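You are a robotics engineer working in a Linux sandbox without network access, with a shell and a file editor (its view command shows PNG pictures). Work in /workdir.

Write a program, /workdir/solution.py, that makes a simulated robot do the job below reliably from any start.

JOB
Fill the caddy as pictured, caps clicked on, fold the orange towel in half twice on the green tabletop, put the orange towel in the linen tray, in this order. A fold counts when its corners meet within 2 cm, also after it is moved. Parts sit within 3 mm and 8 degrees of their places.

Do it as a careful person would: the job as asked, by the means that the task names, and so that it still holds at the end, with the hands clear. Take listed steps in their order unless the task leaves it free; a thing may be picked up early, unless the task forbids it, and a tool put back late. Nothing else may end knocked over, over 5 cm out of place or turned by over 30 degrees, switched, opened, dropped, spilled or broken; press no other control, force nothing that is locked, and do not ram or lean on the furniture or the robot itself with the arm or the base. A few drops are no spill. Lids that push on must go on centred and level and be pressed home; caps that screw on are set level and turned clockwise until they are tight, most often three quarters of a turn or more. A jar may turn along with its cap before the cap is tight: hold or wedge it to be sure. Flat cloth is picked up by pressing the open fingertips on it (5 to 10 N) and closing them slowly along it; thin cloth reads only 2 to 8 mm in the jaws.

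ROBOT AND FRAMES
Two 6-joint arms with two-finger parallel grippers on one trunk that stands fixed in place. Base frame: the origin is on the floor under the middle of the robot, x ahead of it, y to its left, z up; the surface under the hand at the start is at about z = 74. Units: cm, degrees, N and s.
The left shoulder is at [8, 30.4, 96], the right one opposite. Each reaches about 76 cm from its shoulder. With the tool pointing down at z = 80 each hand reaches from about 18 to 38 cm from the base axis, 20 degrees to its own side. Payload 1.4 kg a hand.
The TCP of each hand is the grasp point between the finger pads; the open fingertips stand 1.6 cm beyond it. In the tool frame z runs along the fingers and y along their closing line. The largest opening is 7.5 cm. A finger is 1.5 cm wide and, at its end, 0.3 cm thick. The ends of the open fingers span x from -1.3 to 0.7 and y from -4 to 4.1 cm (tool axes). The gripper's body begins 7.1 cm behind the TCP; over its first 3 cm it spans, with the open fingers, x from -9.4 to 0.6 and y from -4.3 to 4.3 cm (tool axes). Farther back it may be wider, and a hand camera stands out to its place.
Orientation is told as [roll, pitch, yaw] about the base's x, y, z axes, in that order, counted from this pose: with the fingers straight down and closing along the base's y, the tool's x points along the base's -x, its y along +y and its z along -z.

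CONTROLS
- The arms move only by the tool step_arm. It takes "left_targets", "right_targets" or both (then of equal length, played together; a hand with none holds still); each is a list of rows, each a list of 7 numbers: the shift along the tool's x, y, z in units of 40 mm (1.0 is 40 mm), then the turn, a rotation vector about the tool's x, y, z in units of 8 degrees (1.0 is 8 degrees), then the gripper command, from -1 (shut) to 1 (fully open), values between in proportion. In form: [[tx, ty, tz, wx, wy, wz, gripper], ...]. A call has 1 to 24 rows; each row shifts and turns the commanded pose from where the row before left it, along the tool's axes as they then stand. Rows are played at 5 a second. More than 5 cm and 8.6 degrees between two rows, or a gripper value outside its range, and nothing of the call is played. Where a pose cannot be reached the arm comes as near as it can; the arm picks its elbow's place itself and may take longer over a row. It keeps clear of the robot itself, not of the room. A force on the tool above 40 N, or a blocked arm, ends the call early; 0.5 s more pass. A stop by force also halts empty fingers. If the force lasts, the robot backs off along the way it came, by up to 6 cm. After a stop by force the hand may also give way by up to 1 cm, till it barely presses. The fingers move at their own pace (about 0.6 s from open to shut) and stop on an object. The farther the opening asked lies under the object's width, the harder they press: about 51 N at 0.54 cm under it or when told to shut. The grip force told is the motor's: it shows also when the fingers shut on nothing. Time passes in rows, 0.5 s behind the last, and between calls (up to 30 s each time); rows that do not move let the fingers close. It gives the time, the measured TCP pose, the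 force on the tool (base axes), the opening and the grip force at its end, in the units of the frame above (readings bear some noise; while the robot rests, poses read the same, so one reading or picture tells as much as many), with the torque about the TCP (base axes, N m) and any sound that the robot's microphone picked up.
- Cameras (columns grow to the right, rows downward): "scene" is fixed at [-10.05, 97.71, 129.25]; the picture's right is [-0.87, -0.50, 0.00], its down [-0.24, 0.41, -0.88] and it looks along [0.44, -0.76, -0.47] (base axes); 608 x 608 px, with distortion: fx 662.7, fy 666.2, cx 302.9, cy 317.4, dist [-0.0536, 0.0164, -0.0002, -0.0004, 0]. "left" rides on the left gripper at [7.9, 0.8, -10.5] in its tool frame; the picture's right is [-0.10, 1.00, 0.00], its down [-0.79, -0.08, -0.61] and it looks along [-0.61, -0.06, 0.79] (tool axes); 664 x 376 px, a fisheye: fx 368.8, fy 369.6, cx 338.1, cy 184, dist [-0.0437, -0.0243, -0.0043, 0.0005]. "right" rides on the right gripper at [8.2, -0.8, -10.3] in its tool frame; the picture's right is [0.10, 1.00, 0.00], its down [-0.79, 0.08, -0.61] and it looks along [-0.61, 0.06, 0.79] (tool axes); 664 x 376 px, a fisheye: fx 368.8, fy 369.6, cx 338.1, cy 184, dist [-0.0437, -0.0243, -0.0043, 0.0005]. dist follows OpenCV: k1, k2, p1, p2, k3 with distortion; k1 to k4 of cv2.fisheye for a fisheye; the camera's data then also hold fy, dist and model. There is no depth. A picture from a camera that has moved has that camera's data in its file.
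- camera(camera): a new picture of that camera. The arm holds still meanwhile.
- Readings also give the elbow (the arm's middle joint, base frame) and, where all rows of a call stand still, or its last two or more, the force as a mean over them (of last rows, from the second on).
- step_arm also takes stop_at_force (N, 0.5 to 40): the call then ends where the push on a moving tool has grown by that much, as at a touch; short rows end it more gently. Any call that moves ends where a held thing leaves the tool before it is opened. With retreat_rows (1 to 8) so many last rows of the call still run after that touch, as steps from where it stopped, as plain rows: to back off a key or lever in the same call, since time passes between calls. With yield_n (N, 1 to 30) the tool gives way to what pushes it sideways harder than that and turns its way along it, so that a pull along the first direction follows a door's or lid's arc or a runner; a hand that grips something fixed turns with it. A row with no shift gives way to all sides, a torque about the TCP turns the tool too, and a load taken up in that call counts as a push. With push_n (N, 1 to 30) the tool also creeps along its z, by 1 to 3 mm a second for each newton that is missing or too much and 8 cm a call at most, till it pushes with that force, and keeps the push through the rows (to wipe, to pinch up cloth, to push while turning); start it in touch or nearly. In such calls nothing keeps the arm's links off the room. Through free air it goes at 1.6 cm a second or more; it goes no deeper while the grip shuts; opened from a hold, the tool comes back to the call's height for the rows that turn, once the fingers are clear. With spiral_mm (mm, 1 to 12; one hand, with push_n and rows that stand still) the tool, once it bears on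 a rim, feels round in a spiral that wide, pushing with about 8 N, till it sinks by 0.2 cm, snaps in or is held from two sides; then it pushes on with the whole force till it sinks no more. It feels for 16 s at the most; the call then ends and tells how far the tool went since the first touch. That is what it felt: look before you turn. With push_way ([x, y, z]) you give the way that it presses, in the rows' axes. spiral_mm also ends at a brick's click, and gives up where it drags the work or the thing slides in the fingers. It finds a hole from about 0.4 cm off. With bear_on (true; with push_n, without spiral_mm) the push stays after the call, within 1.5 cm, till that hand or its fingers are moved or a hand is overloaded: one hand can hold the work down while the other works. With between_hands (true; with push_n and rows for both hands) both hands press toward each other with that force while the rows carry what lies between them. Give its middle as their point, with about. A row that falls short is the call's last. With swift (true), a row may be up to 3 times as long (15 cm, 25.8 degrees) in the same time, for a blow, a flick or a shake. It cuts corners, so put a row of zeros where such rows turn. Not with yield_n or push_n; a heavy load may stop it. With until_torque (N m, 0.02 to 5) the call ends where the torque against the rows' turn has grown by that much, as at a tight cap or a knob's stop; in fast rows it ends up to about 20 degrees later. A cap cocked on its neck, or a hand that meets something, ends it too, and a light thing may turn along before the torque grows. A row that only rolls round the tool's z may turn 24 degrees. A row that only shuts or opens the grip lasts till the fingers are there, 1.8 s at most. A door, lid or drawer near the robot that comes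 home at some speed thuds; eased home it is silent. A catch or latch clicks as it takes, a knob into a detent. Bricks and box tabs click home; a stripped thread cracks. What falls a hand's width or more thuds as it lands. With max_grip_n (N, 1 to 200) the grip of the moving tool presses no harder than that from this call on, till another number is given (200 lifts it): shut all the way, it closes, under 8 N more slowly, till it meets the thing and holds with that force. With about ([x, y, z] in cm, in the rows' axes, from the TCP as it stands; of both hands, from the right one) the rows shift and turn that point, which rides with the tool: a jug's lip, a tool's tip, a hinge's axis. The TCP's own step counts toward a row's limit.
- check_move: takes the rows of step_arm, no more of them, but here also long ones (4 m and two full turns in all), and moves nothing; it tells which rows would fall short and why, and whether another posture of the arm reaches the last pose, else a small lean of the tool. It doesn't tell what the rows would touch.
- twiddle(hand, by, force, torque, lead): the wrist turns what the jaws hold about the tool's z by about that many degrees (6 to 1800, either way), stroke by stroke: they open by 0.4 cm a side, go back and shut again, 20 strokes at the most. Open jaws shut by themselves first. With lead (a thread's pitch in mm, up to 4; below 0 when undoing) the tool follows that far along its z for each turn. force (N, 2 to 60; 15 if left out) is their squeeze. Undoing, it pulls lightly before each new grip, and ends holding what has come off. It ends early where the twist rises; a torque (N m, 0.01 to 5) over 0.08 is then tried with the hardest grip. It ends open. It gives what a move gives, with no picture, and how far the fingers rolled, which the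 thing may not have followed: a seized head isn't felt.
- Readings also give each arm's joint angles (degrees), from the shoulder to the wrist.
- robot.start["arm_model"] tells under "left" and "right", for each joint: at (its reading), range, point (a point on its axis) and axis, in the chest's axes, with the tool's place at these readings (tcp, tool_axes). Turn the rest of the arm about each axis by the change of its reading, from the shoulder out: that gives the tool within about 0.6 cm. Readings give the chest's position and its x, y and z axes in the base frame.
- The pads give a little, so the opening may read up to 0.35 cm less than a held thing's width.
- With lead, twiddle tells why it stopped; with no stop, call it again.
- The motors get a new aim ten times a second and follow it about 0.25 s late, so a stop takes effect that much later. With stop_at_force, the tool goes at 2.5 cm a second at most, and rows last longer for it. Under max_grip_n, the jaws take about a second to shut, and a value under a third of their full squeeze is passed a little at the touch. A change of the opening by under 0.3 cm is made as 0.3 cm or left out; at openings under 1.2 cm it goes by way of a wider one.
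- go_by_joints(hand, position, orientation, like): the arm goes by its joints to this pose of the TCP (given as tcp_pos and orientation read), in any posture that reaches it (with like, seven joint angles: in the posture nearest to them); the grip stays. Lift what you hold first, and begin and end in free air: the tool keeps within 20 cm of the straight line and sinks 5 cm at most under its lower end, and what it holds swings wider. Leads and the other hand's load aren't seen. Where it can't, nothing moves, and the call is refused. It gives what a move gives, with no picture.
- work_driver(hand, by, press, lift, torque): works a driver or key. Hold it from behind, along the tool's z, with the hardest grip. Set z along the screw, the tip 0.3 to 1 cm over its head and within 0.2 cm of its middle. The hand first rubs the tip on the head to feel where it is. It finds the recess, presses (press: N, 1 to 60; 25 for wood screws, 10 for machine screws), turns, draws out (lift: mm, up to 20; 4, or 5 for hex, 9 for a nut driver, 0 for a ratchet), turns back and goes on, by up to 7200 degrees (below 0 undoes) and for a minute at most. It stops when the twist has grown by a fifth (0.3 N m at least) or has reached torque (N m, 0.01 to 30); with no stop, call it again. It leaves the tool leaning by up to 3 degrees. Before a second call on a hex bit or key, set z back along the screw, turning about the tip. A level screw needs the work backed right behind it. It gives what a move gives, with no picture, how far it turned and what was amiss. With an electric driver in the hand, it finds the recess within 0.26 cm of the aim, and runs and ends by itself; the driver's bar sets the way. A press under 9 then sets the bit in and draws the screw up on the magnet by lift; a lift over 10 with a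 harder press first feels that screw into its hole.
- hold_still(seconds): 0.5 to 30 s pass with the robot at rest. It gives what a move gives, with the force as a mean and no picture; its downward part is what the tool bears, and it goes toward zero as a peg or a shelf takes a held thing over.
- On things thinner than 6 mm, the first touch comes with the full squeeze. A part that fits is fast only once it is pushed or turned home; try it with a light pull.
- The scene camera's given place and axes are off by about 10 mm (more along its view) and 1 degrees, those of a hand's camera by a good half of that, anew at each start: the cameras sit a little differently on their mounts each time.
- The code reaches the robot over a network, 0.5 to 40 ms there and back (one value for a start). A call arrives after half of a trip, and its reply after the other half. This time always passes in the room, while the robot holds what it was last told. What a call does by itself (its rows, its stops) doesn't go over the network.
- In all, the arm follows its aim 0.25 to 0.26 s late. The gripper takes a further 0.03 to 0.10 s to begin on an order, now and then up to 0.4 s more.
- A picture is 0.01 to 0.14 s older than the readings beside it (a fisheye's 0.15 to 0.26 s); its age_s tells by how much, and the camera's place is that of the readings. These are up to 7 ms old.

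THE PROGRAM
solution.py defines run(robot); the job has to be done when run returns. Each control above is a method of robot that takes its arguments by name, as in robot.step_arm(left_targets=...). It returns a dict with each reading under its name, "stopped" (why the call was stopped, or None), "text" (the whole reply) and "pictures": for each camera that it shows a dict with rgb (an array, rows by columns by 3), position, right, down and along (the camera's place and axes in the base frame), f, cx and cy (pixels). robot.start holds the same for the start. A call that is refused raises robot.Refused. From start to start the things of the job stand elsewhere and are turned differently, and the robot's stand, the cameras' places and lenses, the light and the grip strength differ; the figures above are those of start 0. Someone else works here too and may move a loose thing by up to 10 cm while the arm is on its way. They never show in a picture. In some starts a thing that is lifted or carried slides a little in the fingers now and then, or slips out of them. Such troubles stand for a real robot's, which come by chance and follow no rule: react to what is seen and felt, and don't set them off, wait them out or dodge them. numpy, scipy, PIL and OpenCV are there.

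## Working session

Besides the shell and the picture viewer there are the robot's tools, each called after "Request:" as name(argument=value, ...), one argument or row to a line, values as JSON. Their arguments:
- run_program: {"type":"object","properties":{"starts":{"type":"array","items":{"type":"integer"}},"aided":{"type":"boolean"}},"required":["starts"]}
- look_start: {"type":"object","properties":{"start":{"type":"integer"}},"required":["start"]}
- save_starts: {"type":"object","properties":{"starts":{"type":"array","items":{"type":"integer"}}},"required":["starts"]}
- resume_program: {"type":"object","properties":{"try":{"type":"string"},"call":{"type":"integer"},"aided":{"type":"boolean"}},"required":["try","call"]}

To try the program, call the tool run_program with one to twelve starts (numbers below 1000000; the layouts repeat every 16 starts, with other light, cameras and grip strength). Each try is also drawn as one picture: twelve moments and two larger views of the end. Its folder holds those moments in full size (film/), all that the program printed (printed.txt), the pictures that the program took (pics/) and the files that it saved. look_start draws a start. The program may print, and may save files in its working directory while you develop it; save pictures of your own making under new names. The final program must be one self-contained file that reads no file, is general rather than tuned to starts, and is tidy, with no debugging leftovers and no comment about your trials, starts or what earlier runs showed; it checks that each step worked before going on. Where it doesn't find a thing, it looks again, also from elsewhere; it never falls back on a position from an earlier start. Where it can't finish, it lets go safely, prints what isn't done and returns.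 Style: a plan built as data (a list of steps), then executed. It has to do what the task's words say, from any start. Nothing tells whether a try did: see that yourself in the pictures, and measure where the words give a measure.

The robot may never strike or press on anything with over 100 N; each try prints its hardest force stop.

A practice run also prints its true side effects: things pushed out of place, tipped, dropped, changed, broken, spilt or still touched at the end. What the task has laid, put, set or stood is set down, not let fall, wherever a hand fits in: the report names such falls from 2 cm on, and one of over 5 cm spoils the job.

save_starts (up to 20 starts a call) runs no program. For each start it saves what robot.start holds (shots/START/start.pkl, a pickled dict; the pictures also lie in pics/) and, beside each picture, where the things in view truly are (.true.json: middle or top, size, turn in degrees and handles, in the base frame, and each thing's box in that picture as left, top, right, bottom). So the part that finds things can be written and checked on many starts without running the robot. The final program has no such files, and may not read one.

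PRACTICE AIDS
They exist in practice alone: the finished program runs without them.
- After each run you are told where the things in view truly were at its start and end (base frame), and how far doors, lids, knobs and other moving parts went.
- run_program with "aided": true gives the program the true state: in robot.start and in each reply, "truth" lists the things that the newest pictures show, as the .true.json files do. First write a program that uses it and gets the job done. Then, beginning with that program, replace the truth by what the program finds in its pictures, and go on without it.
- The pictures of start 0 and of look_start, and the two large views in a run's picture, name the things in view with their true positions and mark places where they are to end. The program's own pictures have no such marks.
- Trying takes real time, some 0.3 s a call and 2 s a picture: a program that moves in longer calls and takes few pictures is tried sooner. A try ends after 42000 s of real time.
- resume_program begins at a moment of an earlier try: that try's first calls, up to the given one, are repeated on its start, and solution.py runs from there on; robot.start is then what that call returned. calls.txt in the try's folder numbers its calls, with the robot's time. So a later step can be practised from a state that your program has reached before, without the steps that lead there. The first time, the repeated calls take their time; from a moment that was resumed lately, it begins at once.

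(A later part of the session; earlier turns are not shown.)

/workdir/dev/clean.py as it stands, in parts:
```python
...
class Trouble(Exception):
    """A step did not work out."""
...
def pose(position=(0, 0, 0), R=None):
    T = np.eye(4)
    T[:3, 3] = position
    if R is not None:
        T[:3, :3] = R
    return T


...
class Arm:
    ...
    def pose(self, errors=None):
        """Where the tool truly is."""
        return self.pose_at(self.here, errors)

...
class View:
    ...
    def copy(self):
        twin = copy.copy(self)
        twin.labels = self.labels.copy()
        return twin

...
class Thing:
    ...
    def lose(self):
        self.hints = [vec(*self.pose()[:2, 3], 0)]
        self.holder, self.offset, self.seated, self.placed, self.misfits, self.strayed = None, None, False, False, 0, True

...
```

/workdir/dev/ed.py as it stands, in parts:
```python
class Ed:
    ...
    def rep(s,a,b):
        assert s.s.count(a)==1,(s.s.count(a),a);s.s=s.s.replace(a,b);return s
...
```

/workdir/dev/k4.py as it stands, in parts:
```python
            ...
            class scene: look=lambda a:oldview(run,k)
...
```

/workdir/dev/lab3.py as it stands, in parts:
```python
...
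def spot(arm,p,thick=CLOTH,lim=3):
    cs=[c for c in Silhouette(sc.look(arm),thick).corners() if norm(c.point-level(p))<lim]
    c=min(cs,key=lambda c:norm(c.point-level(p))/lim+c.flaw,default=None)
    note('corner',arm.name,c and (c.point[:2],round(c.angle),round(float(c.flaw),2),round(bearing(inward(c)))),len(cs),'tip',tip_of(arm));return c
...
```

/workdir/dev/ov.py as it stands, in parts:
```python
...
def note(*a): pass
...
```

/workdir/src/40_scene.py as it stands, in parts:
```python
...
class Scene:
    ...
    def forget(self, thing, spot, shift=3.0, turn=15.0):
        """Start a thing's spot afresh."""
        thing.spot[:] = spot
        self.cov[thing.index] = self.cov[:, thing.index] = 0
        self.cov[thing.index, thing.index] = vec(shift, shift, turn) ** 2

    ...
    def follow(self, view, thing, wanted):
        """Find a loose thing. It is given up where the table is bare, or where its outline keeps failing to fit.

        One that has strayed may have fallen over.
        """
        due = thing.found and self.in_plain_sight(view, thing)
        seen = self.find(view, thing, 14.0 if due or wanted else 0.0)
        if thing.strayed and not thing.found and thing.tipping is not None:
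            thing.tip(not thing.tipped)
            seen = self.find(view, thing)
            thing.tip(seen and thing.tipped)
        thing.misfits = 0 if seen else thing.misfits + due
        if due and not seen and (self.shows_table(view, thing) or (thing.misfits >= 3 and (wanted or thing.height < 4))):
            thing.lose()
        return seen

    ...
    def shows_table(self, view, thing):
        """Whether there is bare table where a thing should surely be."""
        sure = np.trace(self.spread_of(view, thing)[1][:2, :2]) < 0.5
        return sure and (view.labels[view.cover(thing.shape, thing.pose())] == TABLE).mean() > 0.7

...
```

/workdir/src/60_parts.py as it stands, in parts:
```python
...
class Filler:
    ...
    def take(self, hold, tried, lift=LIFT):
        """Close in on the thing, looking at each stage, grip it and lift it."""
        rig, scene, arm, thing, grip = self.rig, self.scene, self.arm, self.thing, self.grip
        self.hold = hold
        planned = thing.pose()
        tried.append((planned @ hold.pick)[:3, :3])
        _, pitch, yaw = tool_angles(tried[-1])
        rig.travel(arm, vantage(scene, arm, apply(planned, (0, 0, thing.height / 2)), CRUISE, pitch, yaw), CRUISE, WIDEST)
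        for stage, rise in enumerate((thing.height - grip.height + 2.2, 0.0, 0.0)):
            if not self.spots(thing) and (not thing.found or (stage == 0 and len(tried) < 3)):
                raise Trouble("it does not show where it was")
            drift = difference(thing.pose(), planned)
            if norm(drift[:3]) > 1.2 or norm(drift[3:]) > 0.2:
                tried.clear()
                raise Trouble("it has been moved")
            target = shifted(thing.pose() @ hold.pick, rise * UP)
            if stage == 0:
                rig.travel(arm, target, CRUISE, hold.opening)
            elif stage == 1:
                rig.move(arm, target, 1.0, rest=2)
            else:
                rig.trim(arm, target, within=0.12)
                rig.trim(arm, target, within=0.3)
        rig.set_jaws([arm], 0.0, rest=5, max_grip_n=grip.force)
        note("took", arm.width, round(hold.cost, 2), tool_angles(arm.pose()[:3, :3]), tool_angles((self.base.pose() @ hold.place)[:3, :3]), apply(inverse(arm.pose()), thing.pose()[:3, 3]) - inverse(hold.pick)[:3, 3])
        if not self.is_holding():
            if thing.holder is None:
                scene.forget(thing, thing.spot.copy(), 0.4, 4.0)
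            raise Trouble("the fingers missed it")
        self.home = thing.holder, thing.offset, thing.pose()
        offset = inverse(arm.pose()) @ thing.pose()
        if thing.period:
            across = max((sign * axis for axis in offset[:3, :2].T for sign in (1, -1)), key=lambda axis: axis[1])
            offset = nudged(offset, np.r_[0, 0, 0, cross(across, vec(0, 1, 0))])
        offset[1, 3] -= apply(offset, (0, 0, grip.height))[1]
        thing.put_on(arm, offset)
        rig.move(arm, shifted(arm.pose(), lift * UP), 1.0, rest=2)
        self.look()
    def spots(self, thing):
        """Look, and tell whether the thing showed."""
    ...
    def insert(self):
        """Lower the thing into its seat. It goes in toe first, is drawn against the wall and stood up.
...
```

```bash
cd /workdir && cat dev/full.py dev/dbg.py dev/ed.py; cat src/50_reach.py | sed -n 1,90p
```

```text
def gap():
    C=truec()[:,:2];return round(float(cdist(C,C).max()),1)
_tell=tell
def tell(label=''): _tell(label+(' MAX %s'%gap() if 'orange towel' in TRUTH and gap()<12 else ''))
_finit=Folder.__init__
def _finit2(self,*a): _finit(self,*a);adopt(self,TDBG.get('snap'))
Folder.__init__=_finit2
def go_on(robot,runs=(),first=None,last=None,tries=None):
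    global Scene
    rig,sc,snap=begin(robot,runs);TDBG['snap']=snap;S=Scene;Scene=lambda r:sc;steps=plan(rig);Scene=S;n=[s.name for s in steps]
    steps=steps[n.index(first) if first else 0:n.index(last)+1 if last else None];n=[s.name for s in steps]
    steps=[s._replace(needs=s.needs if s.needs in n else None,tries=tries or s.tries) for s in steps]
    try: print('left:',execute(steps,rig))
    finally: dump()
import time,pickle
np.set_printoptions(suppress=True,linewidth=250,precision=2)
NAMES={'caddy':'shower caddy','blue bottle':'shampoo bottle','green bottle':'shower gel bottle','pink bottle':'conditioner bottle','mug':'tooth mug','blue cap':'blue bottle cap','green cap':'green bottle cap','pink cap':'pink bottle cap','soap':'guest soap','brush':'small nail brush','coin holder':'token holder','coin':'shower coin'}
TRUTH={};SNAPS=[];KEYS=set()
_print=print;LOG=open('log.txt','w')
def note(*a): _print('  [%d]'%(len(SNAPS)-1),*a,file=LOG,flush=True)
def print(*a): note('##',*a);_print(' '.join(map(str,a))[:150])
def snapshot(sc):
    return dict(bare=np.packbits(sc.bare),cloth=sc.cloth.astype(np.float16),mean=sc.mean.copy(),cov=sc.cov.copy(),arms={a.name:{k:copy.deepcopy(v) for k,v in vars(a).items() if k not in('errors','index','kin')} for a in sc.rig.arms},
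        things={n:(t.holder.name if t.holder else None,t.offset,t.placed,t.seated) for n,t in sc.things.items()})
_look=Scene.look
def _look2(self,arm):
    rb=self.rig.robot;snap=snapshot(self);snap['arm']=arm.name
    class P:
        def camera(s,camera):
            p=rb.camera(camera=camera);snap['truth']=p.get('truth',[]);snap['pic']={k:v for k,v in p['pictures'][camera].items() if k!='rgb'};return p
    self.rig.robot=P()
    try: v=_look(self,arm)
    finally: self.rig.robot=rb
    for t in snap['truth']: TRUTH[t['name']]=t
    v.number=len(SNAPS);SNAPS.append(snap);cv2.imwrite('r%03d.png'%v.number,v.rgb[...,::-1].astype(np.uint8));return v
Scene.look=_look2
_update=Scene.update
def _update2(self,view,wanted=None):
    seen=_update(self,view,wanted)
    im=np.ascontiguousarray(view.rgb[...,::-1].astype(np.uint8))
    for t in self.things.values():
        if t.found:
            for x in outline(view,t.shape,t.pose(),self.around(view,t))[1]: cv2.circle(im,tuple(np.rint(x*16).astype(int)),10,(0,0,255) if t in seen else (255,255,0),-1,cv2.LINE_AA,4)
    cv2.imwrite('o%03d.jpg'%view.number,im[::-1,::-1])
    return seen
Scene.update=_update2
_take=Rig.take
def _take2(self,reply):
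    new=[k for k in reply if not k.startswith(('left','right','chest')) and k not in('stopped','text','t','pictures','truth','stops so far')]
    if new: note('REPLY t',reply.get('t'),{k:reply[k] for k in new})
    _take(self,reply)
Rig.take=_take2
def tru(n): return np.array(TRUTH[NAMES[n]]['centre']) if NAMES[n] in TRUTH else np.zeros(3)
def dump(): pickle.dump(SNAPS,open('snaps.pkl','wb'))
class Ed:
    def __init__(s,f): s.f='/workdir/'+f;s.s=open(s.f).read()
    def rep(s,a,b):
        assert s.s.count(a)==1,(s.s.count(a),a);s.s=s.s.replace(a,b);return s
    def between(s,a,b,new):
        i=s.s.index(a);j=s.s.index(b,i) if b else len(s.s);s.s=s.s[:i]+new+s.s[j:];return s
    def __enter__(s): return s
    def __exit__(s,t,*a):
        if t is None: open(s.f,'w').write(s.s)
# ---------------------------------------------------------------- room for the hand

CRUISE = 90.0


@functools.lru_cache(maxsize=32)
def finger_points(opening):
    points = []
    for z in np.arange(1.65, -6.5, -0.8):
        back = np.interp(-z, (-1.65, 0.62, 2.9, 4.9, 5.6), (-0.75, -2.55, -4.7, -7.7, -9.6))
        thickness = np.interp(-z, (-1.65, 0.62, 3.0, 6.0), (0.3, 0.7, 1.6, 2.4))
        for x in np.linspace(back, 0.55, 2 + int(0.55 - back)):
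            outer = opening / 2 + np.interp(x, (back, 0.55), (0.3 + 0.25 * thickness, thickness))
            points += [(x, side * y, z) for side in (1, -1) for y in (opening / 2, outer)]
    return np.array(points)


def clearance(scene, T, opening, between=()):
    """How near the hand at T comes to anything but the table. The fingers may touch what is between them."""
    body = apply(T, HAND_BODY)
    points = np.vstack([body, apply(T, finger_points(round(opening, 1)))])
    gaps = [from_trunk(points) - 0.5, body[:, 2].min() - TABLE_Z - 0.8]
    if scene.caddy.found:
        local = apply(inverse(scene.caddy.pose()), points)
        gaps.append(np.maximum(0.8 * (7.5 + 0.73 * local[:, 2] - local[:, 0]), -34 - local[:, 1]).min())
    for thing in scene.things.values():
        if thing.found and not isinstance(thing.holder, Arm):
            local = apply(inverse(thing.pose()), body if thing in between else points)
            local = local[np.linalg.norm(local, axis=1) < 18]
            low = 2.1 if thing is scene.caddy else 0.0
            gaps += [piece.gap(local).min() for piece in thing.shape if len(local) and piece.high[2] > low]
    return min(gaps)


def wrist_clearance(scene, arm, T):
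    """How near the wrist's motors come to the tall things."""
    motors = arm.kin.chain(arm.joints_for(T))[1][3:5]
    return min((thing.shape[-1].gap(apply(inverse(thing.pose()), motors)).min() - 6.0
                for thing in scene.things.values() if thing.found and thing.height > 5), default=math.inf)


def bulk(arm, q):
    """Balls that make up an arm at these joint angles: their middles and radii."""
    T, joints, _ = arm.kin.chain(q)
    hand = apply(T, np.vstack([HAND_BODY, finger_points(5.0)[::4]]))
    links = np.vstack([np.linspace(joints[i], joints[i + 1], count) for i, count in ((2, 9), (3, 3), (4, 3))])
    return np.vstack([hand, links]), np.r_[np.zeros(len(hand)), np.full(len(links), 4.5)]


def apart(arm, T, other, q=None):
    """How far an arm with its hand at T keeps from the other arm."""
    joints = arm.joints_for(T)
    if joints is None:
        return -math.inf
    (mine, sizes), (theirs, their_sizes) = bulk(arm, joints), bulk(other, other.here if q is None else q)
    return (cdist(mine, theirs) - sizes[:, None] - their_sizes).min()


def facing(arm, point):
    """The hand's most natural yaw at a point."""
    return float(np.clip(0.6 * bearing(point - arm.kin.points[0]), -45, 45))


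def in_line_of_sight(scene, eye, point):
    """Whether neither the robot nor a tall thing stands between an eye and a point."""
    rays = unit(point + np.array([(0, 0, 0), (0, 0, TABLE_Z - point[2])]) - eye)
    solids = [(piece, np.eye(4)) for piece in FURNITURE]
    solids += [(piece, thing.pose()) for thing in scene.things.values() if thing.found and thing.height > 5
               and not isinstance(thing.holder, Arm) and norm((thing.pose()[:3, 3] - point)[:2]) > 2 for piece in thing.shape[:3]]
    return all(piece.entry(apply(inverse(T), eye), rays @ T[:3, :3]).min() > norm(point - eye) for piece, T in solids)


def vantage(scene, arm, point, height, pitch=-5.0, yaw=None):
    """A free pose, with the TCP at a height, from which the hand's camera has a point well in view."""
    yaw = facing(arm, point) if yaw is None else yaw
    choices = itertools.product((0, 15, -15, 30, -30, 50, -50, 75, -75, 100, -100), (0, 10, -10, -20, 20), (25, 18, 32), (0, 4))
    hidden = []
    for turn, lean, angle, rise in sorted(choices, key=lambda c: abs(c[0]) + 1.5 * abs(c[1]) + 2 * abs(c[2] - 25) + 6 * c[3]):
        R = tool_axes(0, pitch + lean, yaw + turn)
        eye, ray = R @ arm.mount[:3, 3], R @ vec(-math.sin(math.radians(angle)), 0, math.cos(math.radians(angle)))
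        if ray[2] < -0.3:
            T = pose(point - eye - ray * (point[2] - eye[2] - height - rise) / ray[2], R)
            clear = in_line_of_sight(scene, T[:3, 3] + eye, point)
            if (clear or not hidden) and clearance(scene, T, WIDEST) > 1.5 and arm.reaches(T):
                if clear:
                    return T
                hidden.append(T)
    if not hidden:
        raise Trouble(f"the {arm.name} hand finds no place to look at {point.round()} from")
    return hidden[0]
```

```bash
cd /workdir && python3 - <<'P'
import sys;sys.path.insert(0,'dev')
from ed import Ed
with Ed('src/60_parts.py') as e:
    e.rep("""        self.hold = hold
        planned = thing.pose()
""","""        self.hold, planned, sightings = hold, thing.pose(), []
""")
    e.rep("""            if not self.spots(thing) and (not thing.found or (stage == 0 and len(tried) < 3)):
""","""            sightings.append(self.spots(thing))
            if not sightings[-1] and (not thing.found or (stage == 0 and len(tried) < 3)):
""")
    e.rep("""            if thing.holder is None:
                scene.forget(thing, thing.spot.copy(), 0.4, 4.0)
            raise Trouble("the fingers missed it")
""","""            if thing.holder is None and any(sightings):
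                scene.forget(thing, thing.spot.copy(), 0.4, 4.0)
            elif thing.holder is None:
                thing.lose()
            raise Trouble("the fingers missed it")
""")
with Ed('src/40_scene.py') as e:
    e.rep("""        thing.misfits = 0 if seen else thing.misfits + due
""","""        thing.misfits = 0 if seen else thing.misfits + due
        if thing.found and (wanted or thing.name in ("brush", "soap")): note("follow", thing.name, thing.spot, "due", due, "seen", seen, thing.misfits, self.shows_table(view, thing)) #D
""")
P
dev/fb.sh "last='seat the coin'"
```

```text
(no output)
```

Request:
run_program(
  starts=[117,135],
)

```text
start 117: the program ran to its end; ended at 371 s after 237 calls; force stops 0; side effects: none; picture: runs/100_start117/film.png
truly, at the start (base frame, cm): shampoo bottle middle [40.8, 48.7, 79.1], turned -102.0 degrees; shower gel bottle middle [39.7, 38.6, 79.1], turned -61.0 degrees; conditioner bottle middle [42.8, 18.5, 79.1], turned 176.0 degrees; tooth mug middle [32.6, 51.9, 77.5], turned 15.0 degrees; guest soap middle [33.6, 62.7, 75.1], turned -150.0 degrees; small nail brush middle [26.9, 22.4, 75.2], turned -50.0 degrees; shower coin middle [42.4, 28.9, 75.8], turned -113.0 degrees; blue bottle cap middle [49.3, 56.6, 75.0], turned 50.0 degrees; green bottle cap middle [35.4, 31.1, 75.0], turned 165.0 degrees; pink bottle cap middle [29.6, 39.9, 75.0], turned 172.0 degrees; orange towel middle [50.1, -6.4, 76.1], its own corners [[49.3, -0.8, 74.2], [58.5, -14.3, 74.3], [51.1, -19.2, 75.3], [43.6, 4.9, 74.3]], 26% lying open; green tabletop top [57.0, 4.0, 74.0], turned 90.0 degrees; kit basket top [39.9, -37.8, 74.4], turned -92.0 degrees; token holder middle [42.6, 28.8, 74.7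], turned -113.0 degrees; shower caddy middle [55.0, 41.5, 75.7], turned -90.0 degrees
truly, at the end (base frame, cm): shampoo bottle middle [58.2, 48.7, 79.9], turned -103.0 degrees; shower gel bottle middle [58.2, 42.5, 79.9], turned -61.0 degrees; conditioner bottle middle [58.3, 36.3, 79.9], turned -174.0 degrees; tooth mug middle [52.0, 49.3, 78.3], turned 6.0 degrees; guest soap middle [51.8, 43.2, 75.9], turned -89.0 degrees; small nail brush middle [51.8, 36.5, 76.1], turned 89.0 degrees; shower coin middle [58.4, 31.9, 76.1], turned -90.0 degrees; blue bottle cap middle [58.2, 48.7, 84.9], turned 70.0 degrees; green bottle cap middle [58.2, 42.5, 84.9], turned 178.0 degrees; pink bottle cap middle [58.3, 36.3, 84.9], turned 132.0 degrees; orange towel middle [50.1, -6.4, 76.1], its own corners [[49.3, -0.8, 74.2], [58.5, -14.3, 74.3], [51.1, -19.2, 75.3], [43.6, 4.9, 74.3]], 26% lying open; green tabletop top [57.0, 4.0, 74.0], turned 90.0 degrees; kit basket top [39.9, -37.8, 74.4], turned -92.0 degrees; token holder middle [42.6, 28.8, 74.7], turned -113.0 degrees; shower caddy middle [55.0, 41.5, 75.7], turned -90.0 degrees; linen tray middle [39.9, -37.8, 76.2], turned -92.0 degrees
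solution.py:1181: RuntimeWarning: Mean of empty slice.
  return sure and (view.labels[view.cover(thing.shape, thing.pose())] == TABLE).mean() > 0.7
  ret = ret.dtype.type(ret / rcount)
soap: it does not show where it was
left: []

start 135: the program ran to its end; ended at 364 s after 242 calls; force stops 0; side effects: none; picture: runs/100_start135/film.png
truly, at the start (base frame, cm): shampoo bottle middle [31.9, 37.2, 79.1], turned 161.0 degrees; shower gel bottle middle [33.5, 44.5, 79.1], turned -62.0 degrees; conditioner bottle middle [42.3, 34.4, 79.1], turned -65.0 degrees; tooth mug middle [36.8, 25.3, 77.5], turned 148.0 degrees; guest soap middle [44.3, 19.5, 75.1], turned 107.0 degrees; small nail brush middle [47.6, 43.2, 75.2], turned -40.0 degrees; shower coin middle [50.4, 5.8, 75.8], turned -66.0 degrees; blue bottle cap middle [35.0, 15.4, 75.0], turned -60.0 degrees; green bottle cap middle [50.1, 35.2, 75.0], turned 43.0 degrees; pink bottle cap middle [52.5, -0.1, 75.0], turned -100.0 degrees; orange towel middle [54.8, -13.9, 76.1], its own corners [[54.0, -8.1, 74.2], [63.0, -21.8, 74.3], [55.5, -26.9, 75.0], [47.4, -3.0, 74.3]], 25% lying open; green tabletop top [62.0, -11.0, 74.0], turned 90.0 degrees; kit basket top [47.6, -45.5, 74.4], turned -89.0 degrees; token holder middle [50.6, 5.9, 74.7], turned -66.0 degrees
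truly, at the end (base frame, cm): shampoo bottle middle [63.1, 33.7, 79.9], turned 150.0 degrees; shower gel bottle middle [63.1, 27.6, 79.9], turned -81.0 degrees; conditioner bottle middle [63.3, 21.4, 79.9], turned -66.0 degrees; tooth mug middle [56.8, 34.3, 78.3], turned 157.0 degrees; guest soap middle [56.7, 28.2, 75.9], turned 90.0 degrees; small nail brush middle [56.6, 21.5, 76.1], turned -90.0 degrees; shower coin middle [63.4, 16.8, 76.1], turned -89.0 degrees; blue bottle cap middle [63.1, 33.7, 84.9], turned -38.0 degrees; green bottle cap middle [63.1, 27.6, 84.9], turned 44.0 degrees; pink bottle cap middle [63.3, 21.4, 84.9], turned -8.0 degrees; orange towel middle [54.8, -13.9, 76.1], its own corners [[54.0, -8.1, 74.2], [63.0, -21.8, 74.3], [55.5, -26.9, 75.0], [46.4, -0.7, 74.3]], 25% lying open; green tabletop top [62.0, -11.0, 74.0], turned 90.0 degrees; kit basket top [47.6, -45.5, 74.4], turned -89.0 degrees; shower caddy middle [59.9, 26.5, 75.7], turned -89.0 degrees; token holder middle [50.6, 5.9, 74.7], turned -66.0 degrees; leaflet middle [79.3, 25.2, 87.3], turned -89.0 degrees
solution.py:1181: RuntimeWarning: Mean of empty slice.
  return sure and (view.labels[view.cover(thing.shape, thing.pose())] == TABLE).mean() > 0.7
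  ret = ret.dtype.type(ret / rcount)
left: []
```

```bash
cd /workdir; grep -E "follow (brush|soap)|STEP|##" runs/100_start117/log.txt | cut -c1-140 | awk 'NR<40 || /STEP|##/ || NR>150' | head -120; grep -E "follow coin" runs/100_start135/log.txt
```

```text
  [-1 c0] STEP look over the table
  [0 c6] follow soap [ 38.44  63.4  -65.74] due False seen True 0 False
  [1 c8] follow soap [ 36.9   61.38 -62.41] due True seen True 0 False
  [1 c8] follow brush [28.75 20.95 38.22] due False seen True 0 False
  [2 c10] follow soap [ 37.22  61.47 -62.69] due False seen False 0 False
  [2 c10] follow brush [28.85 21.09 37.7 ] due True seen True 0 False
  [2 c10] STEP seat the blue bottle
  [3 c12] follow soap [ 37.14  61.62 -62.63] due True seen True 0 False
  [3 c12] follow brush [28.79 21.22 37.75] due False seen False 0 False
  [4 c14] follow soap [ 37.11  61.6  -62.53] due False seen False 0 False
  [4 c14] follow brush [28.81 21.21 37.83] due False seen False 0 False
  [5 c16] follow soap [ 37.09  61.62 -62.47] due False seen False 0 False
  [5 c16] follow brush [28.82 21.22 37.88] due False seen False 0 False
  [6 c20] follow soap [ 37.1   61.64 -62.45] due False seen False 0 False
  [6 c20] follow brush [28.84 21.23 37.89] due False seen False 0 False
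  [7 c22] follow soap [ 37.    61.56 -62.28] due False seen False 0 False
  [7 c22] follow brush [28.85 21.16 38.06] due False seen False 0 False
  [8 c24] follow soap [ 37.02  61.57 -62.32] due False seen False 0 False
  [8 c24] follow brush [28.84 21.18 38.02] due False seen False 0 False
  [9 c27] follow soap [ 36.97  61.53 -62.29] due False seen False 0 False
  [9 c27] follow brush [28.82 21.15 38.05] due False seen False 0 False
  [10 c32] follow soap [ 36.96  61.54 -62.27] due False seen False 0 False
  [10 c32] follow brush [28.82 21.16 38.07] due False seen False 0 False
  [10 c32] STEP seat the green bottle
  [11 c34] follow soap [ 36.92  61.6  -62.25] due True seen True 0 False
  [11 c34] follow brush [28.82 21.21 38.12] due False seen False 0 False
  [12 c36] follow soap [ 36.89  61.64 -62.18] due False seen False 0 False
  [12 c36] follow brush [28.83 21.25 38.18] due False seen False 0 False
  [13 c38] follow soap [ 36.85  61.64 -62.12] due False seen False 0 False
  [13 c38] follow brush [28.83 21.25 38.24] due False seen False 0 False
  [14 c41] follow soap [ 36.83  61.66 -62.08] due False seen False 0 False
  [14 c41] follow brush [28.84 21.26 38.28] due False seen False 0 False
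  [15 c43] follow soap [ 36.79  61.63 -62.04] due False seen False 0 False
  [15 c43] follow brush [28.83 21.24 38.31] due False seen False 0 False
  [16 c45] follow soap [ 36.8   61.64 -62.06] due False seen False 0 False
  [16 c45] follow brush [28.82 21.25 38.29] due False seen False 0 False
  [17 c48] follow soap [ 36.79  61.63 -62.05] due False seen False 0 False
  [17 c48] follow brush [28.82 21.24 38.31] due False seen False 0 False
  [18 c53] follow soap [ 36.76  61.61 -62.04] due False seen False 0 False
  [18 c53] STEP seat the pink bottle
  [26 c74] STEP seat the blue cap
  [34 c100] STEP seat the green cap
  [42 c126] STEP seat the pink cap
  [50 c151] STEP seat the soap
  [51 c153] ## soap: it does not show where it was
  [59 c174] STEP seat the brush
  [67 c195] STEP seat the mug
  [75 c216] STEP seat the coin
  [83 c237] ## left: []
  [76 c224] follow coin holder [50.29  5.66 24.35] due True seen True 0 False
  [77 c226] follow coin holder [50.29  5.67 24.33] due True seen True 0 False
  [78 c228] follow coin holder [50.3   5.67 24.29] due False seen True 0 False
```

```bash
cd /workdir && grep -E "follow soap" runs/100_start117/log.txt | sed -n '26,56p' | cut -c1-120; python3 - <<'P'
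import cv2,numpy as np
ims=[cv2.imread('/workdir/runs/100_start117/o%03d.jpg'%i) for i in (0,1,51,52)]
cv2.imwrite('/workdir/v/m.png',np.vstack([np.hstack(ims[:2]),np.hstack(ims[2:])]))
P
```

```text
  [25 c69] follow soap [ 36.67  61.62 -62.  ] due False seen False 0 False
  [26 c74] follow soap [ 36.66  61.62 -61.99] due False seen False 0 False
  [27 c76] follow soap [ 36.63  61.61 -61.98] due False seen False 0 False
  [28 c78] follow soap [ 36.66  61.63 -62.01] due False seen False 0 False
  [29 c80] follow soap [ 36.68  61.64 -62.01] due False seen False 0 False
  [30 c84] follow soap [ 36.68  61.65 -62.02] due False seen False 0 False
  [31 c86] follow soap [ 36.66  61.64 -61.99] due False seen False 0 False
  [32 c88] follow soap [ 36.67  61.64 -62.  ] due False seen False 0 False
  [33 c91] follow soap [ 36.66  61.64 -62.  ] due False seen False 0 False
  [34 c100] follow soap [ 36.65  61.64 -61.97] due False seen False 0 False
  [35 c102] follow soap [ 36.66  61.66 -62.12] due True seen True 0 False
  [36 c104] follow soap [ 36.63  61.66 -62.08] due False seen False 0 False
  [37 c106] follow soap [ 36.62  61.65 -62.08] due False seen False 0 False
  [38 c110] follow soap [ 36.61  61.66 -62.05] due False seen False 0 False
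  [39 c112] follow soap [ 36.6   61.65 -62.04] due False seen False 0 False
  [40 c114] follow soap [ 36.61  61.66 -62.05] due False seen False 0 False
  [41 c117] follow soap [ 36.6   61.65 -62.04] due False seen False 0 False
  [42 c126] follow soap [ 36.57  61.65 -62.02] due False seen False 0 False
  [43 c128] follow soap [ 36.55  61.65 -62.05] due False seen False 0 False
  [44 c130] follow soap [ 36.56  61.64 -62.04] due False seen True 0 False
  [45 c132] follow soap [ 36.55  61.65 -62.05] due False seen False 0 False
  [46 c135] follow soap [ 36.54  61.65 -62.  ] due False seen True 0 False
  [47 c137] follow soap [ 36.53  61.65 -62.01] due False seen False 0 False
  [48 c139] follow soap [ 36.54  61.65 -62.01] due False seen False 0 False
  [49 c142] follow soap [ 36.54  61.65 -62.01] due False seen False 0 False
  [50 c151] follow soap [ 36.53  61.65 -62.01] due False seen False 0 False
  [51 c153] follow soap [ 36.52  61.66 -62.01] due True seen False 1 False
  [52 c156] follow soap [ 36.61  61.65 -62.  ] due True seen True 0 False
  [53 c158] follow soap [ 36.63  61.62 -62.01] due True seen True 0 False
  [54 c160] follow soap [ 36.62  61.6  -62.06] due True seen True 0 False
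```

View /workdir/v/m.png

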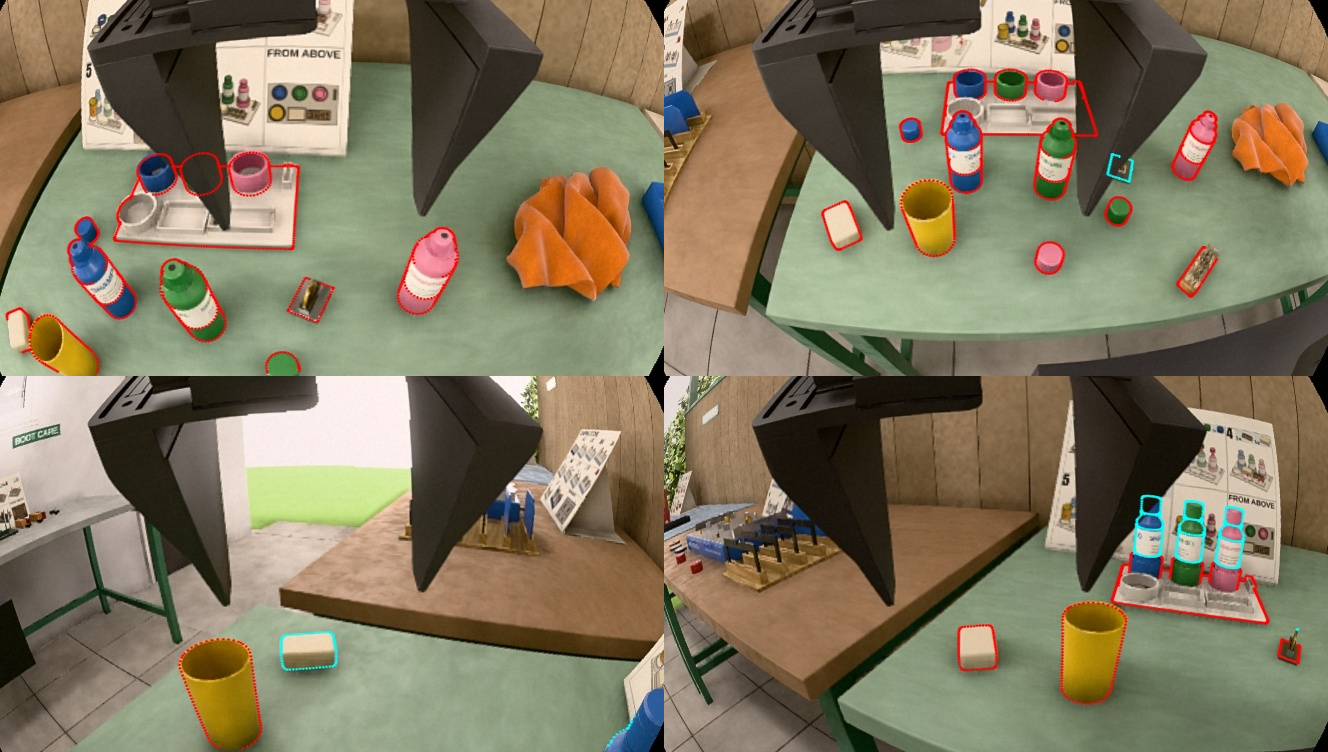

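```bash
cd /workdir && grep -H -E "left the (tool|fingers)" runs/*/printed.txt | sed -E 's#runs/([0-9]+_start[0-9]+)/printed.txt:#\1 #' | cut -c1-110; echo; ls -d runs/*_start* | wc -l; for d in runs/*_start*; do n=$(wc -l < $d/calls.txt 2>/dev/null); [ "${n:-0}" -gt 200 ] && echo $d; done | sed 's/.*start//' | sort -n | uniq | wc -l
```

```text
016_start19 brush: stopped in row 5 (left hand): the held thing left the tool; the commanded pose is now the m
026_start19 TROUBLE stopped in row 6 (left hand): the held thing left the tool; the commanded pose is now the 
070_start37 soap: stopped in row 5 (left hand): the held thing left the tool; the commanded pose is now the me
072_start45 soap: stopped in row 5 (left hand): the held thing left the tool; the commanded pose is now the me
073_start50 brush: stopped in row 7 (left hand): the held thing left the tool; the commanded pose is now the m
081_start64 coin holder: stopped in row 3 (left hand): the held thing left the tool; the commanded pose is now
086_start67 green bottle: stopped in row 5 (left hand): the held thing left the tool; the commanded pose is no
087_start68 brush: stopped in row 7 (left hand): the held thing left the tool; the commanded pose is now the m
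088_start72 coin holder: stopped in row 3 (left hand): the held thing left the tool; the commanded pose is now
089_start76 coin holder: stopped in row 10 (left hand): the held thing left the tool; the commanded pose is no
090_start69 coin holder: stopped in row 12 (left hand): the held thing left the tool; the commanded pose is no
090_start71 pink cap: stopped in row 3 (left hand): the held thing left the tool; the commanded pose is now th
090_start71 spread the towel: stopped in row 5 (right hand): the held thing left the tool; the commanded pose 
091_start88 coin holder: stopped in row 15 (left hand): the held thing left the tool; the commanded pose is no
092_start80 soap: stopped in row 6 (left hand): the held thing left the tool; the commanded pose is now the me
092_start82 blue bottle: stopped in row 5 (left hand): the held thing left the tool; the commanded pose is now
092_start82 pink bottle: stopped in row 5 (left hand): the held thing left the tool; the commanded pose is now
093_start95 soap: stopped in row 5 (left hand): the held thing left the tool; the commanded pose is now the me
095_start113 coin holder: stopped in row 13 (left hand): the held thing left the tool; the commanded pose is n
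096_start119 green bottle: stopped in row 6 (left hand): the held thing left the tool; the commanded pose is n
096_start119 soap: stopped in row 5 (left hand): the held thing left the tool; the commanded pose is now the m
096_start120 pink bottle: stopped in row 4 (left hand): the held thing left the tool; the commanded pose is no
096_start120 soap: stopped in row 5 (left hand): the held thing left the tool; the commanded pose is now the m
096_start120 spread the towel: stopped in row 3 (left hand): the held thing left the tool; the commanded pose 
096_start120 coin holder: stopped in row 1 (left hand): the held thing left the tool; the commanded pose is no
097_start13 <run_path>.Stopped: stopped in row 3 (left hand): the held thing left the tool; the commanded pose
098_start7 blue bottle: stopped in row 5 (left hand): the held thing left the tool; the commanded pose is now 
099_start128 spread the towel: stopped in row 24 (left hand): the held thing left the tool; the commanded pose
099_start129 coin holder: stopped in row 8 (left hand): the held thing left the tool; the commanded pose is no
099_start132 brush: stopped in row 3 (left hand): the held thing left the tool; the commanded pose is now the 
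099_start136 brush: stopped in row 8 (left hand): the held thing left the tool; the commanded pose is now the 
099_start136 spread the towel: stopped in row 3 (left hand): the held thing left the tool; the commanded pose 

168
77bash: runs/002_start13/calls.txt: No such file or directory
```

```bash
cd /workdir && sed -n 90,200p src/50_reach.py; cat dev/tip_test.py
```

```text
    return hidden[0]


# A grip: the height of the point taken on the thing, that point in the tool's frame, the jaws' width for each
# turn of the hand against the thing (None: any turn), the squeeze, the room beside the fingers, the best pitch,
# and the steepest pitch at which a thing held by its ends goes in well.
Grip = namedtuple("Grip", "height point widths force room pitch steepest", defaults=(90,))

# A hold: the hand's poses in the frames of the thing and of its seat, the jaws' width on it and before, and how awkward it is.
Hold = namedtuple("Hold", "pick place width opening cost")


def comfort(gap):
    return float(np.interp(gap, (-1, 0, 0.5, 1.5), (-6, -2, -0.4, 0)))


def cheapest(entries):
    return min(entries, key=lambda entry: entry[0], default=(math.inf, None))


class Holds:
    """Ways to take a thing and put it in a seat, with the most room for the hand at both ends and the fingers off the towel.

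    ways_in are the poses, in the seat's frame, that the thing passes on its way there.
    """

    def __init__(self, scene, arm, thing, grip, shunned, base=None, ways_in=(pose(4 * UP),)):
        self.scene, self.arm, self.grip, self.shunned, self.ways_in = scene, arm, grip, shunned, ways_in
        self.thing, self.start, self.off_towel, self.room = thing, thing.pose(), scene.off_towel(), scene.room(thing)
        self.between = (thing, thing.holder, None if base is scene.caddy else base)

    def best(self, at, turn, roll, pitch, opening):
        """The cost and the pose of the best hand for the thing at a place."""
        scene, arm, taking, ranked = self.scene, self.arm, at is self.start, []
        for yaw in range(-120, 121, 10) if turn is None else [wrap(bearing(at[:3, 0]) + turn)]:
            R = tool_axes(roll, pitch, yaw)
            T = pose(apply(at, (0, 0, self.grip.height)) - R @ self.grip.point, R)
            gap = clearance(scene, T, opening, self.between)
            cost = abs(wrap(yaw - facing(arm, at[:3, 3]))) / 150 - comfort(gap)
            if taking:
                repeats = sum(math.degrees(norm(rotvec(R @ other.T))) < 14 for other in self.shunned)
                hidden = not in_line_of_sight(scene, apply(T, arm.mount[:3, 3]) + 3 * UP, at[:3, 3] + UP)
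                snag = max(0.0, 3 - self.off_towel(apply(T, finger_points(round(opening, 1))[:40])).min())
                cost += 0.8 * repeats + 0.5 * (hidden + snag)
            ranked.append((cost, gap, T))
        for cost, gap, T in sorted(ranked, key=lambda entry: entry[0]):
            passed = [shifted(T, 5 * UP)] if taking else [at @ way @ inverse(at) @ T for way in self.ways_in]
            if gap > -0.6 and arm.reaches(T, *passed, margin=3.0):
                least = min(gap, clearance(scene, passed[-1], opening, self.between), wrist_clearance(scene, arm, T))
                return cost + comfort(gap) - comfort(least), inverse(at) @ T
        return math.inf, None

    def taken(self, turns, width, roll, pitches):
        """The cost, the pose and the opening of the best hand to take the thing."""
        entries, grip = [], self.grip
        for room, turn, pitch in itertools.product((grip.room, 0.55 * grip.room), turns, pitches):
            opening = min(WIDEST, width + 2 * room)
            cost, T = self.best(self.start, turn, roll, pitch, opening)
            entries.append((cost + 0.6 * (grip.room - room) + abs(pitch - grip.pitch) / 120, T, opening))
        return cheapest(entries)

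    def level(self, seat):
        """The best hold that keeps the thing the same way up, or None.

        A thing may square up to jaws that are rolled against it, so its seat has to be within reach without the roll as well.
        """
        grip, thin, options, pitches = self.grip, self.thing.name == "coin", [], range(30, -51, -5)
        any_way = self.taken((0, 180), grip.widths[0], 0, pitches) if thin else None
        for (turn, width), pitch in itertools.product(grip.widths.items(), pitches):
            turns = [turn, turn + 180] if self.thing.period == 180 else [turn]
            square = {way: self.best(seat, way, 0, pitch, width + 0.5) for way in turns}
            for roll in (0, 3, -3, 6, -6) if thin else (0, 8, -8) if turn == 90 else (0,):
                cost, place = cheapest(self.best(seat, way, roll, pitch, width + 0.5) if roll and square[way][0] < math.inf
                                       else square[way] for way in turns)
                if place is not None:
                    toll, pick, opening = any_way or self.taken(turns, width, roll, [pitch])
                    cost += toll + abs(pitch - grip.pitch) / 120 + abs(roll) / (12 if thin else 30)
                    cost += 0.3 if turn == 90 else 2.0 * (pitch > grip.steepest)
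                    options.append((cost, Hold(pick, place, width, opening, cost)))
        return cheapest(option for option in options if option[0] < math.inf)[1]

    def righting(self, seat):
        """The best hold that turns a thing from its side onto its bottom, or None. The hand pitches by a right angle."""
        width, options = self.grip.widths[0], []
        for pitch in (40, 35, 30, 25, -30, -35, -40, -45, -50):
            toll, pick, opening = self.taken([0 if pitch > 0 else 180], width, 0, [pitch])
            if pick is not None:
                cost, place = self.best(seat, None, 0, pitch - 90 * np.sign(pitch), width + 0.5)
                options.append((cost + toll, Hold(pick, place, width, opening, cost + toll)))
        return cheapest(option for option in options if option[0] < math.inf)[1]

    def awkwardness(self, place):
        """How hard it would be to lay the thing on its side at a place, and to right it from there."""
        squeeze = -comfort(self.room(apply(place, [(x, 0, 0) for x in range(-5, 6)])).min() - 3.0)
        return squeeze + min(self.best(place, turn, 0, pitch, WIDEST - 1)[0] for turn, pitch in ((0, 35), (180, -40)))


def free_spots(scene, thing):
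    """Places on the table that are easy to reach, the clearest first."""
    others = np.array([other.pose()[:3, 3] for other in scene.things.values() if other.found and other is not thing])
    others = np.vstack([others, apply(scene.caddy.pose(), lattice((-6, 6), (-11, 11), (0, 0), 4))])
    spots = lattice((30, 42), (10, 50), (TABLE_Z, TABLE_Z), 2.0)
    room = np.linalg.norm((spots[:, None] - others)[..., :2], axis=2).min(axis=1)
    worth = np.minimum(room, 11) - 0.1 * np.linalg.norm(spots - thing.pose()[:3, 3], axis=1)
    return [spots[i] for i in np.argsort(-worth) if scene.may_lie_at(spots[i] + (-3, 3, 0))]
def run(robot):
    rig,sc,snap=begin(robot);F=Filler(rig,sc);arm=rig.left;rng=np.random.default_rng(int(abs(arm.q[0])*1000))
    try:
        F.begin()
        for name in ('blue bottle','green bottle','mug','pink bottle'):
            t=sc.things[name];F.survey([t],0);p=t.pose()[:3,3]
            rig.travel(arm,vantage(sc,arm,p+3*UP,92),92,WIDEST);F.look(t);p=t.pose()[:3,3];room=sc.room(t)
            for _ in range(300):
                d=heading(rng.uniform(0,360));R=tool_axes(0,-10,wrap(bearing(d),180));way=[pose(p+s*d+(t.height-0.2)*UP,R) for s in np.linspace(-5.5,3,12)]
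                if arm.reaches(*way) and min(clearance(sc,T,1,(t,)) for T in way)>0.7 and room(np.array([p+s*d for s in range(13)])).min()>2.5: break
            def push():
                rig.travel(arm,way[0],92,1.3);rig.play({arm:arm.along(way[:3]+way[6::5])});rig.rise(arm,92)
            def drop():
                F.seat=[s for s in SEATS if s.thing==name][0];F.thing,F.base=t,sc.caddy;g=F.grip._replace(pitch=15)
                F.take(Holds(sc,arm,t,g,[]).level(t.pose()),[],1.0);T=arm.pose();y=rng.uniform(-50,50)
                for a in range(65,30,-5):
                    G=nudged(nudged(T,np.r_[0,0,0,-math.radians(a)*T[:3,1]]),np.r_[0,0,-1,0,0,math.radians(y)])
                    if arm.reaches(G) and clearance(sc,G,6)>.5: break
                rig.move(arm,G,1.5,rest=2);t.lose();rig.set_jaws([arm],7.,rest=3);rig.rise(arm,92)
            note('PUSH',name,p,round(bearing(d)))
            if attempt('push',drop if name=='mug' else push): rig.rise(arm,92)
            if rng.random()<.6: t.lose()
            attempt(name,lambda:F.fill([s for s in SEATS if s.thing==name][0])) and F.recover()
            note('END',name,tru(name))
    finally: dump()
_su=Filler.stand_up
def _su2(self,tried):
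    note('stand_up',self.thing.spot,tru(self.thing.name));_su(self,tried);note('stood',self.thing.tipped,self.thing.spot,tru(self.thing.name))
Filler.stand_up=_su2
```

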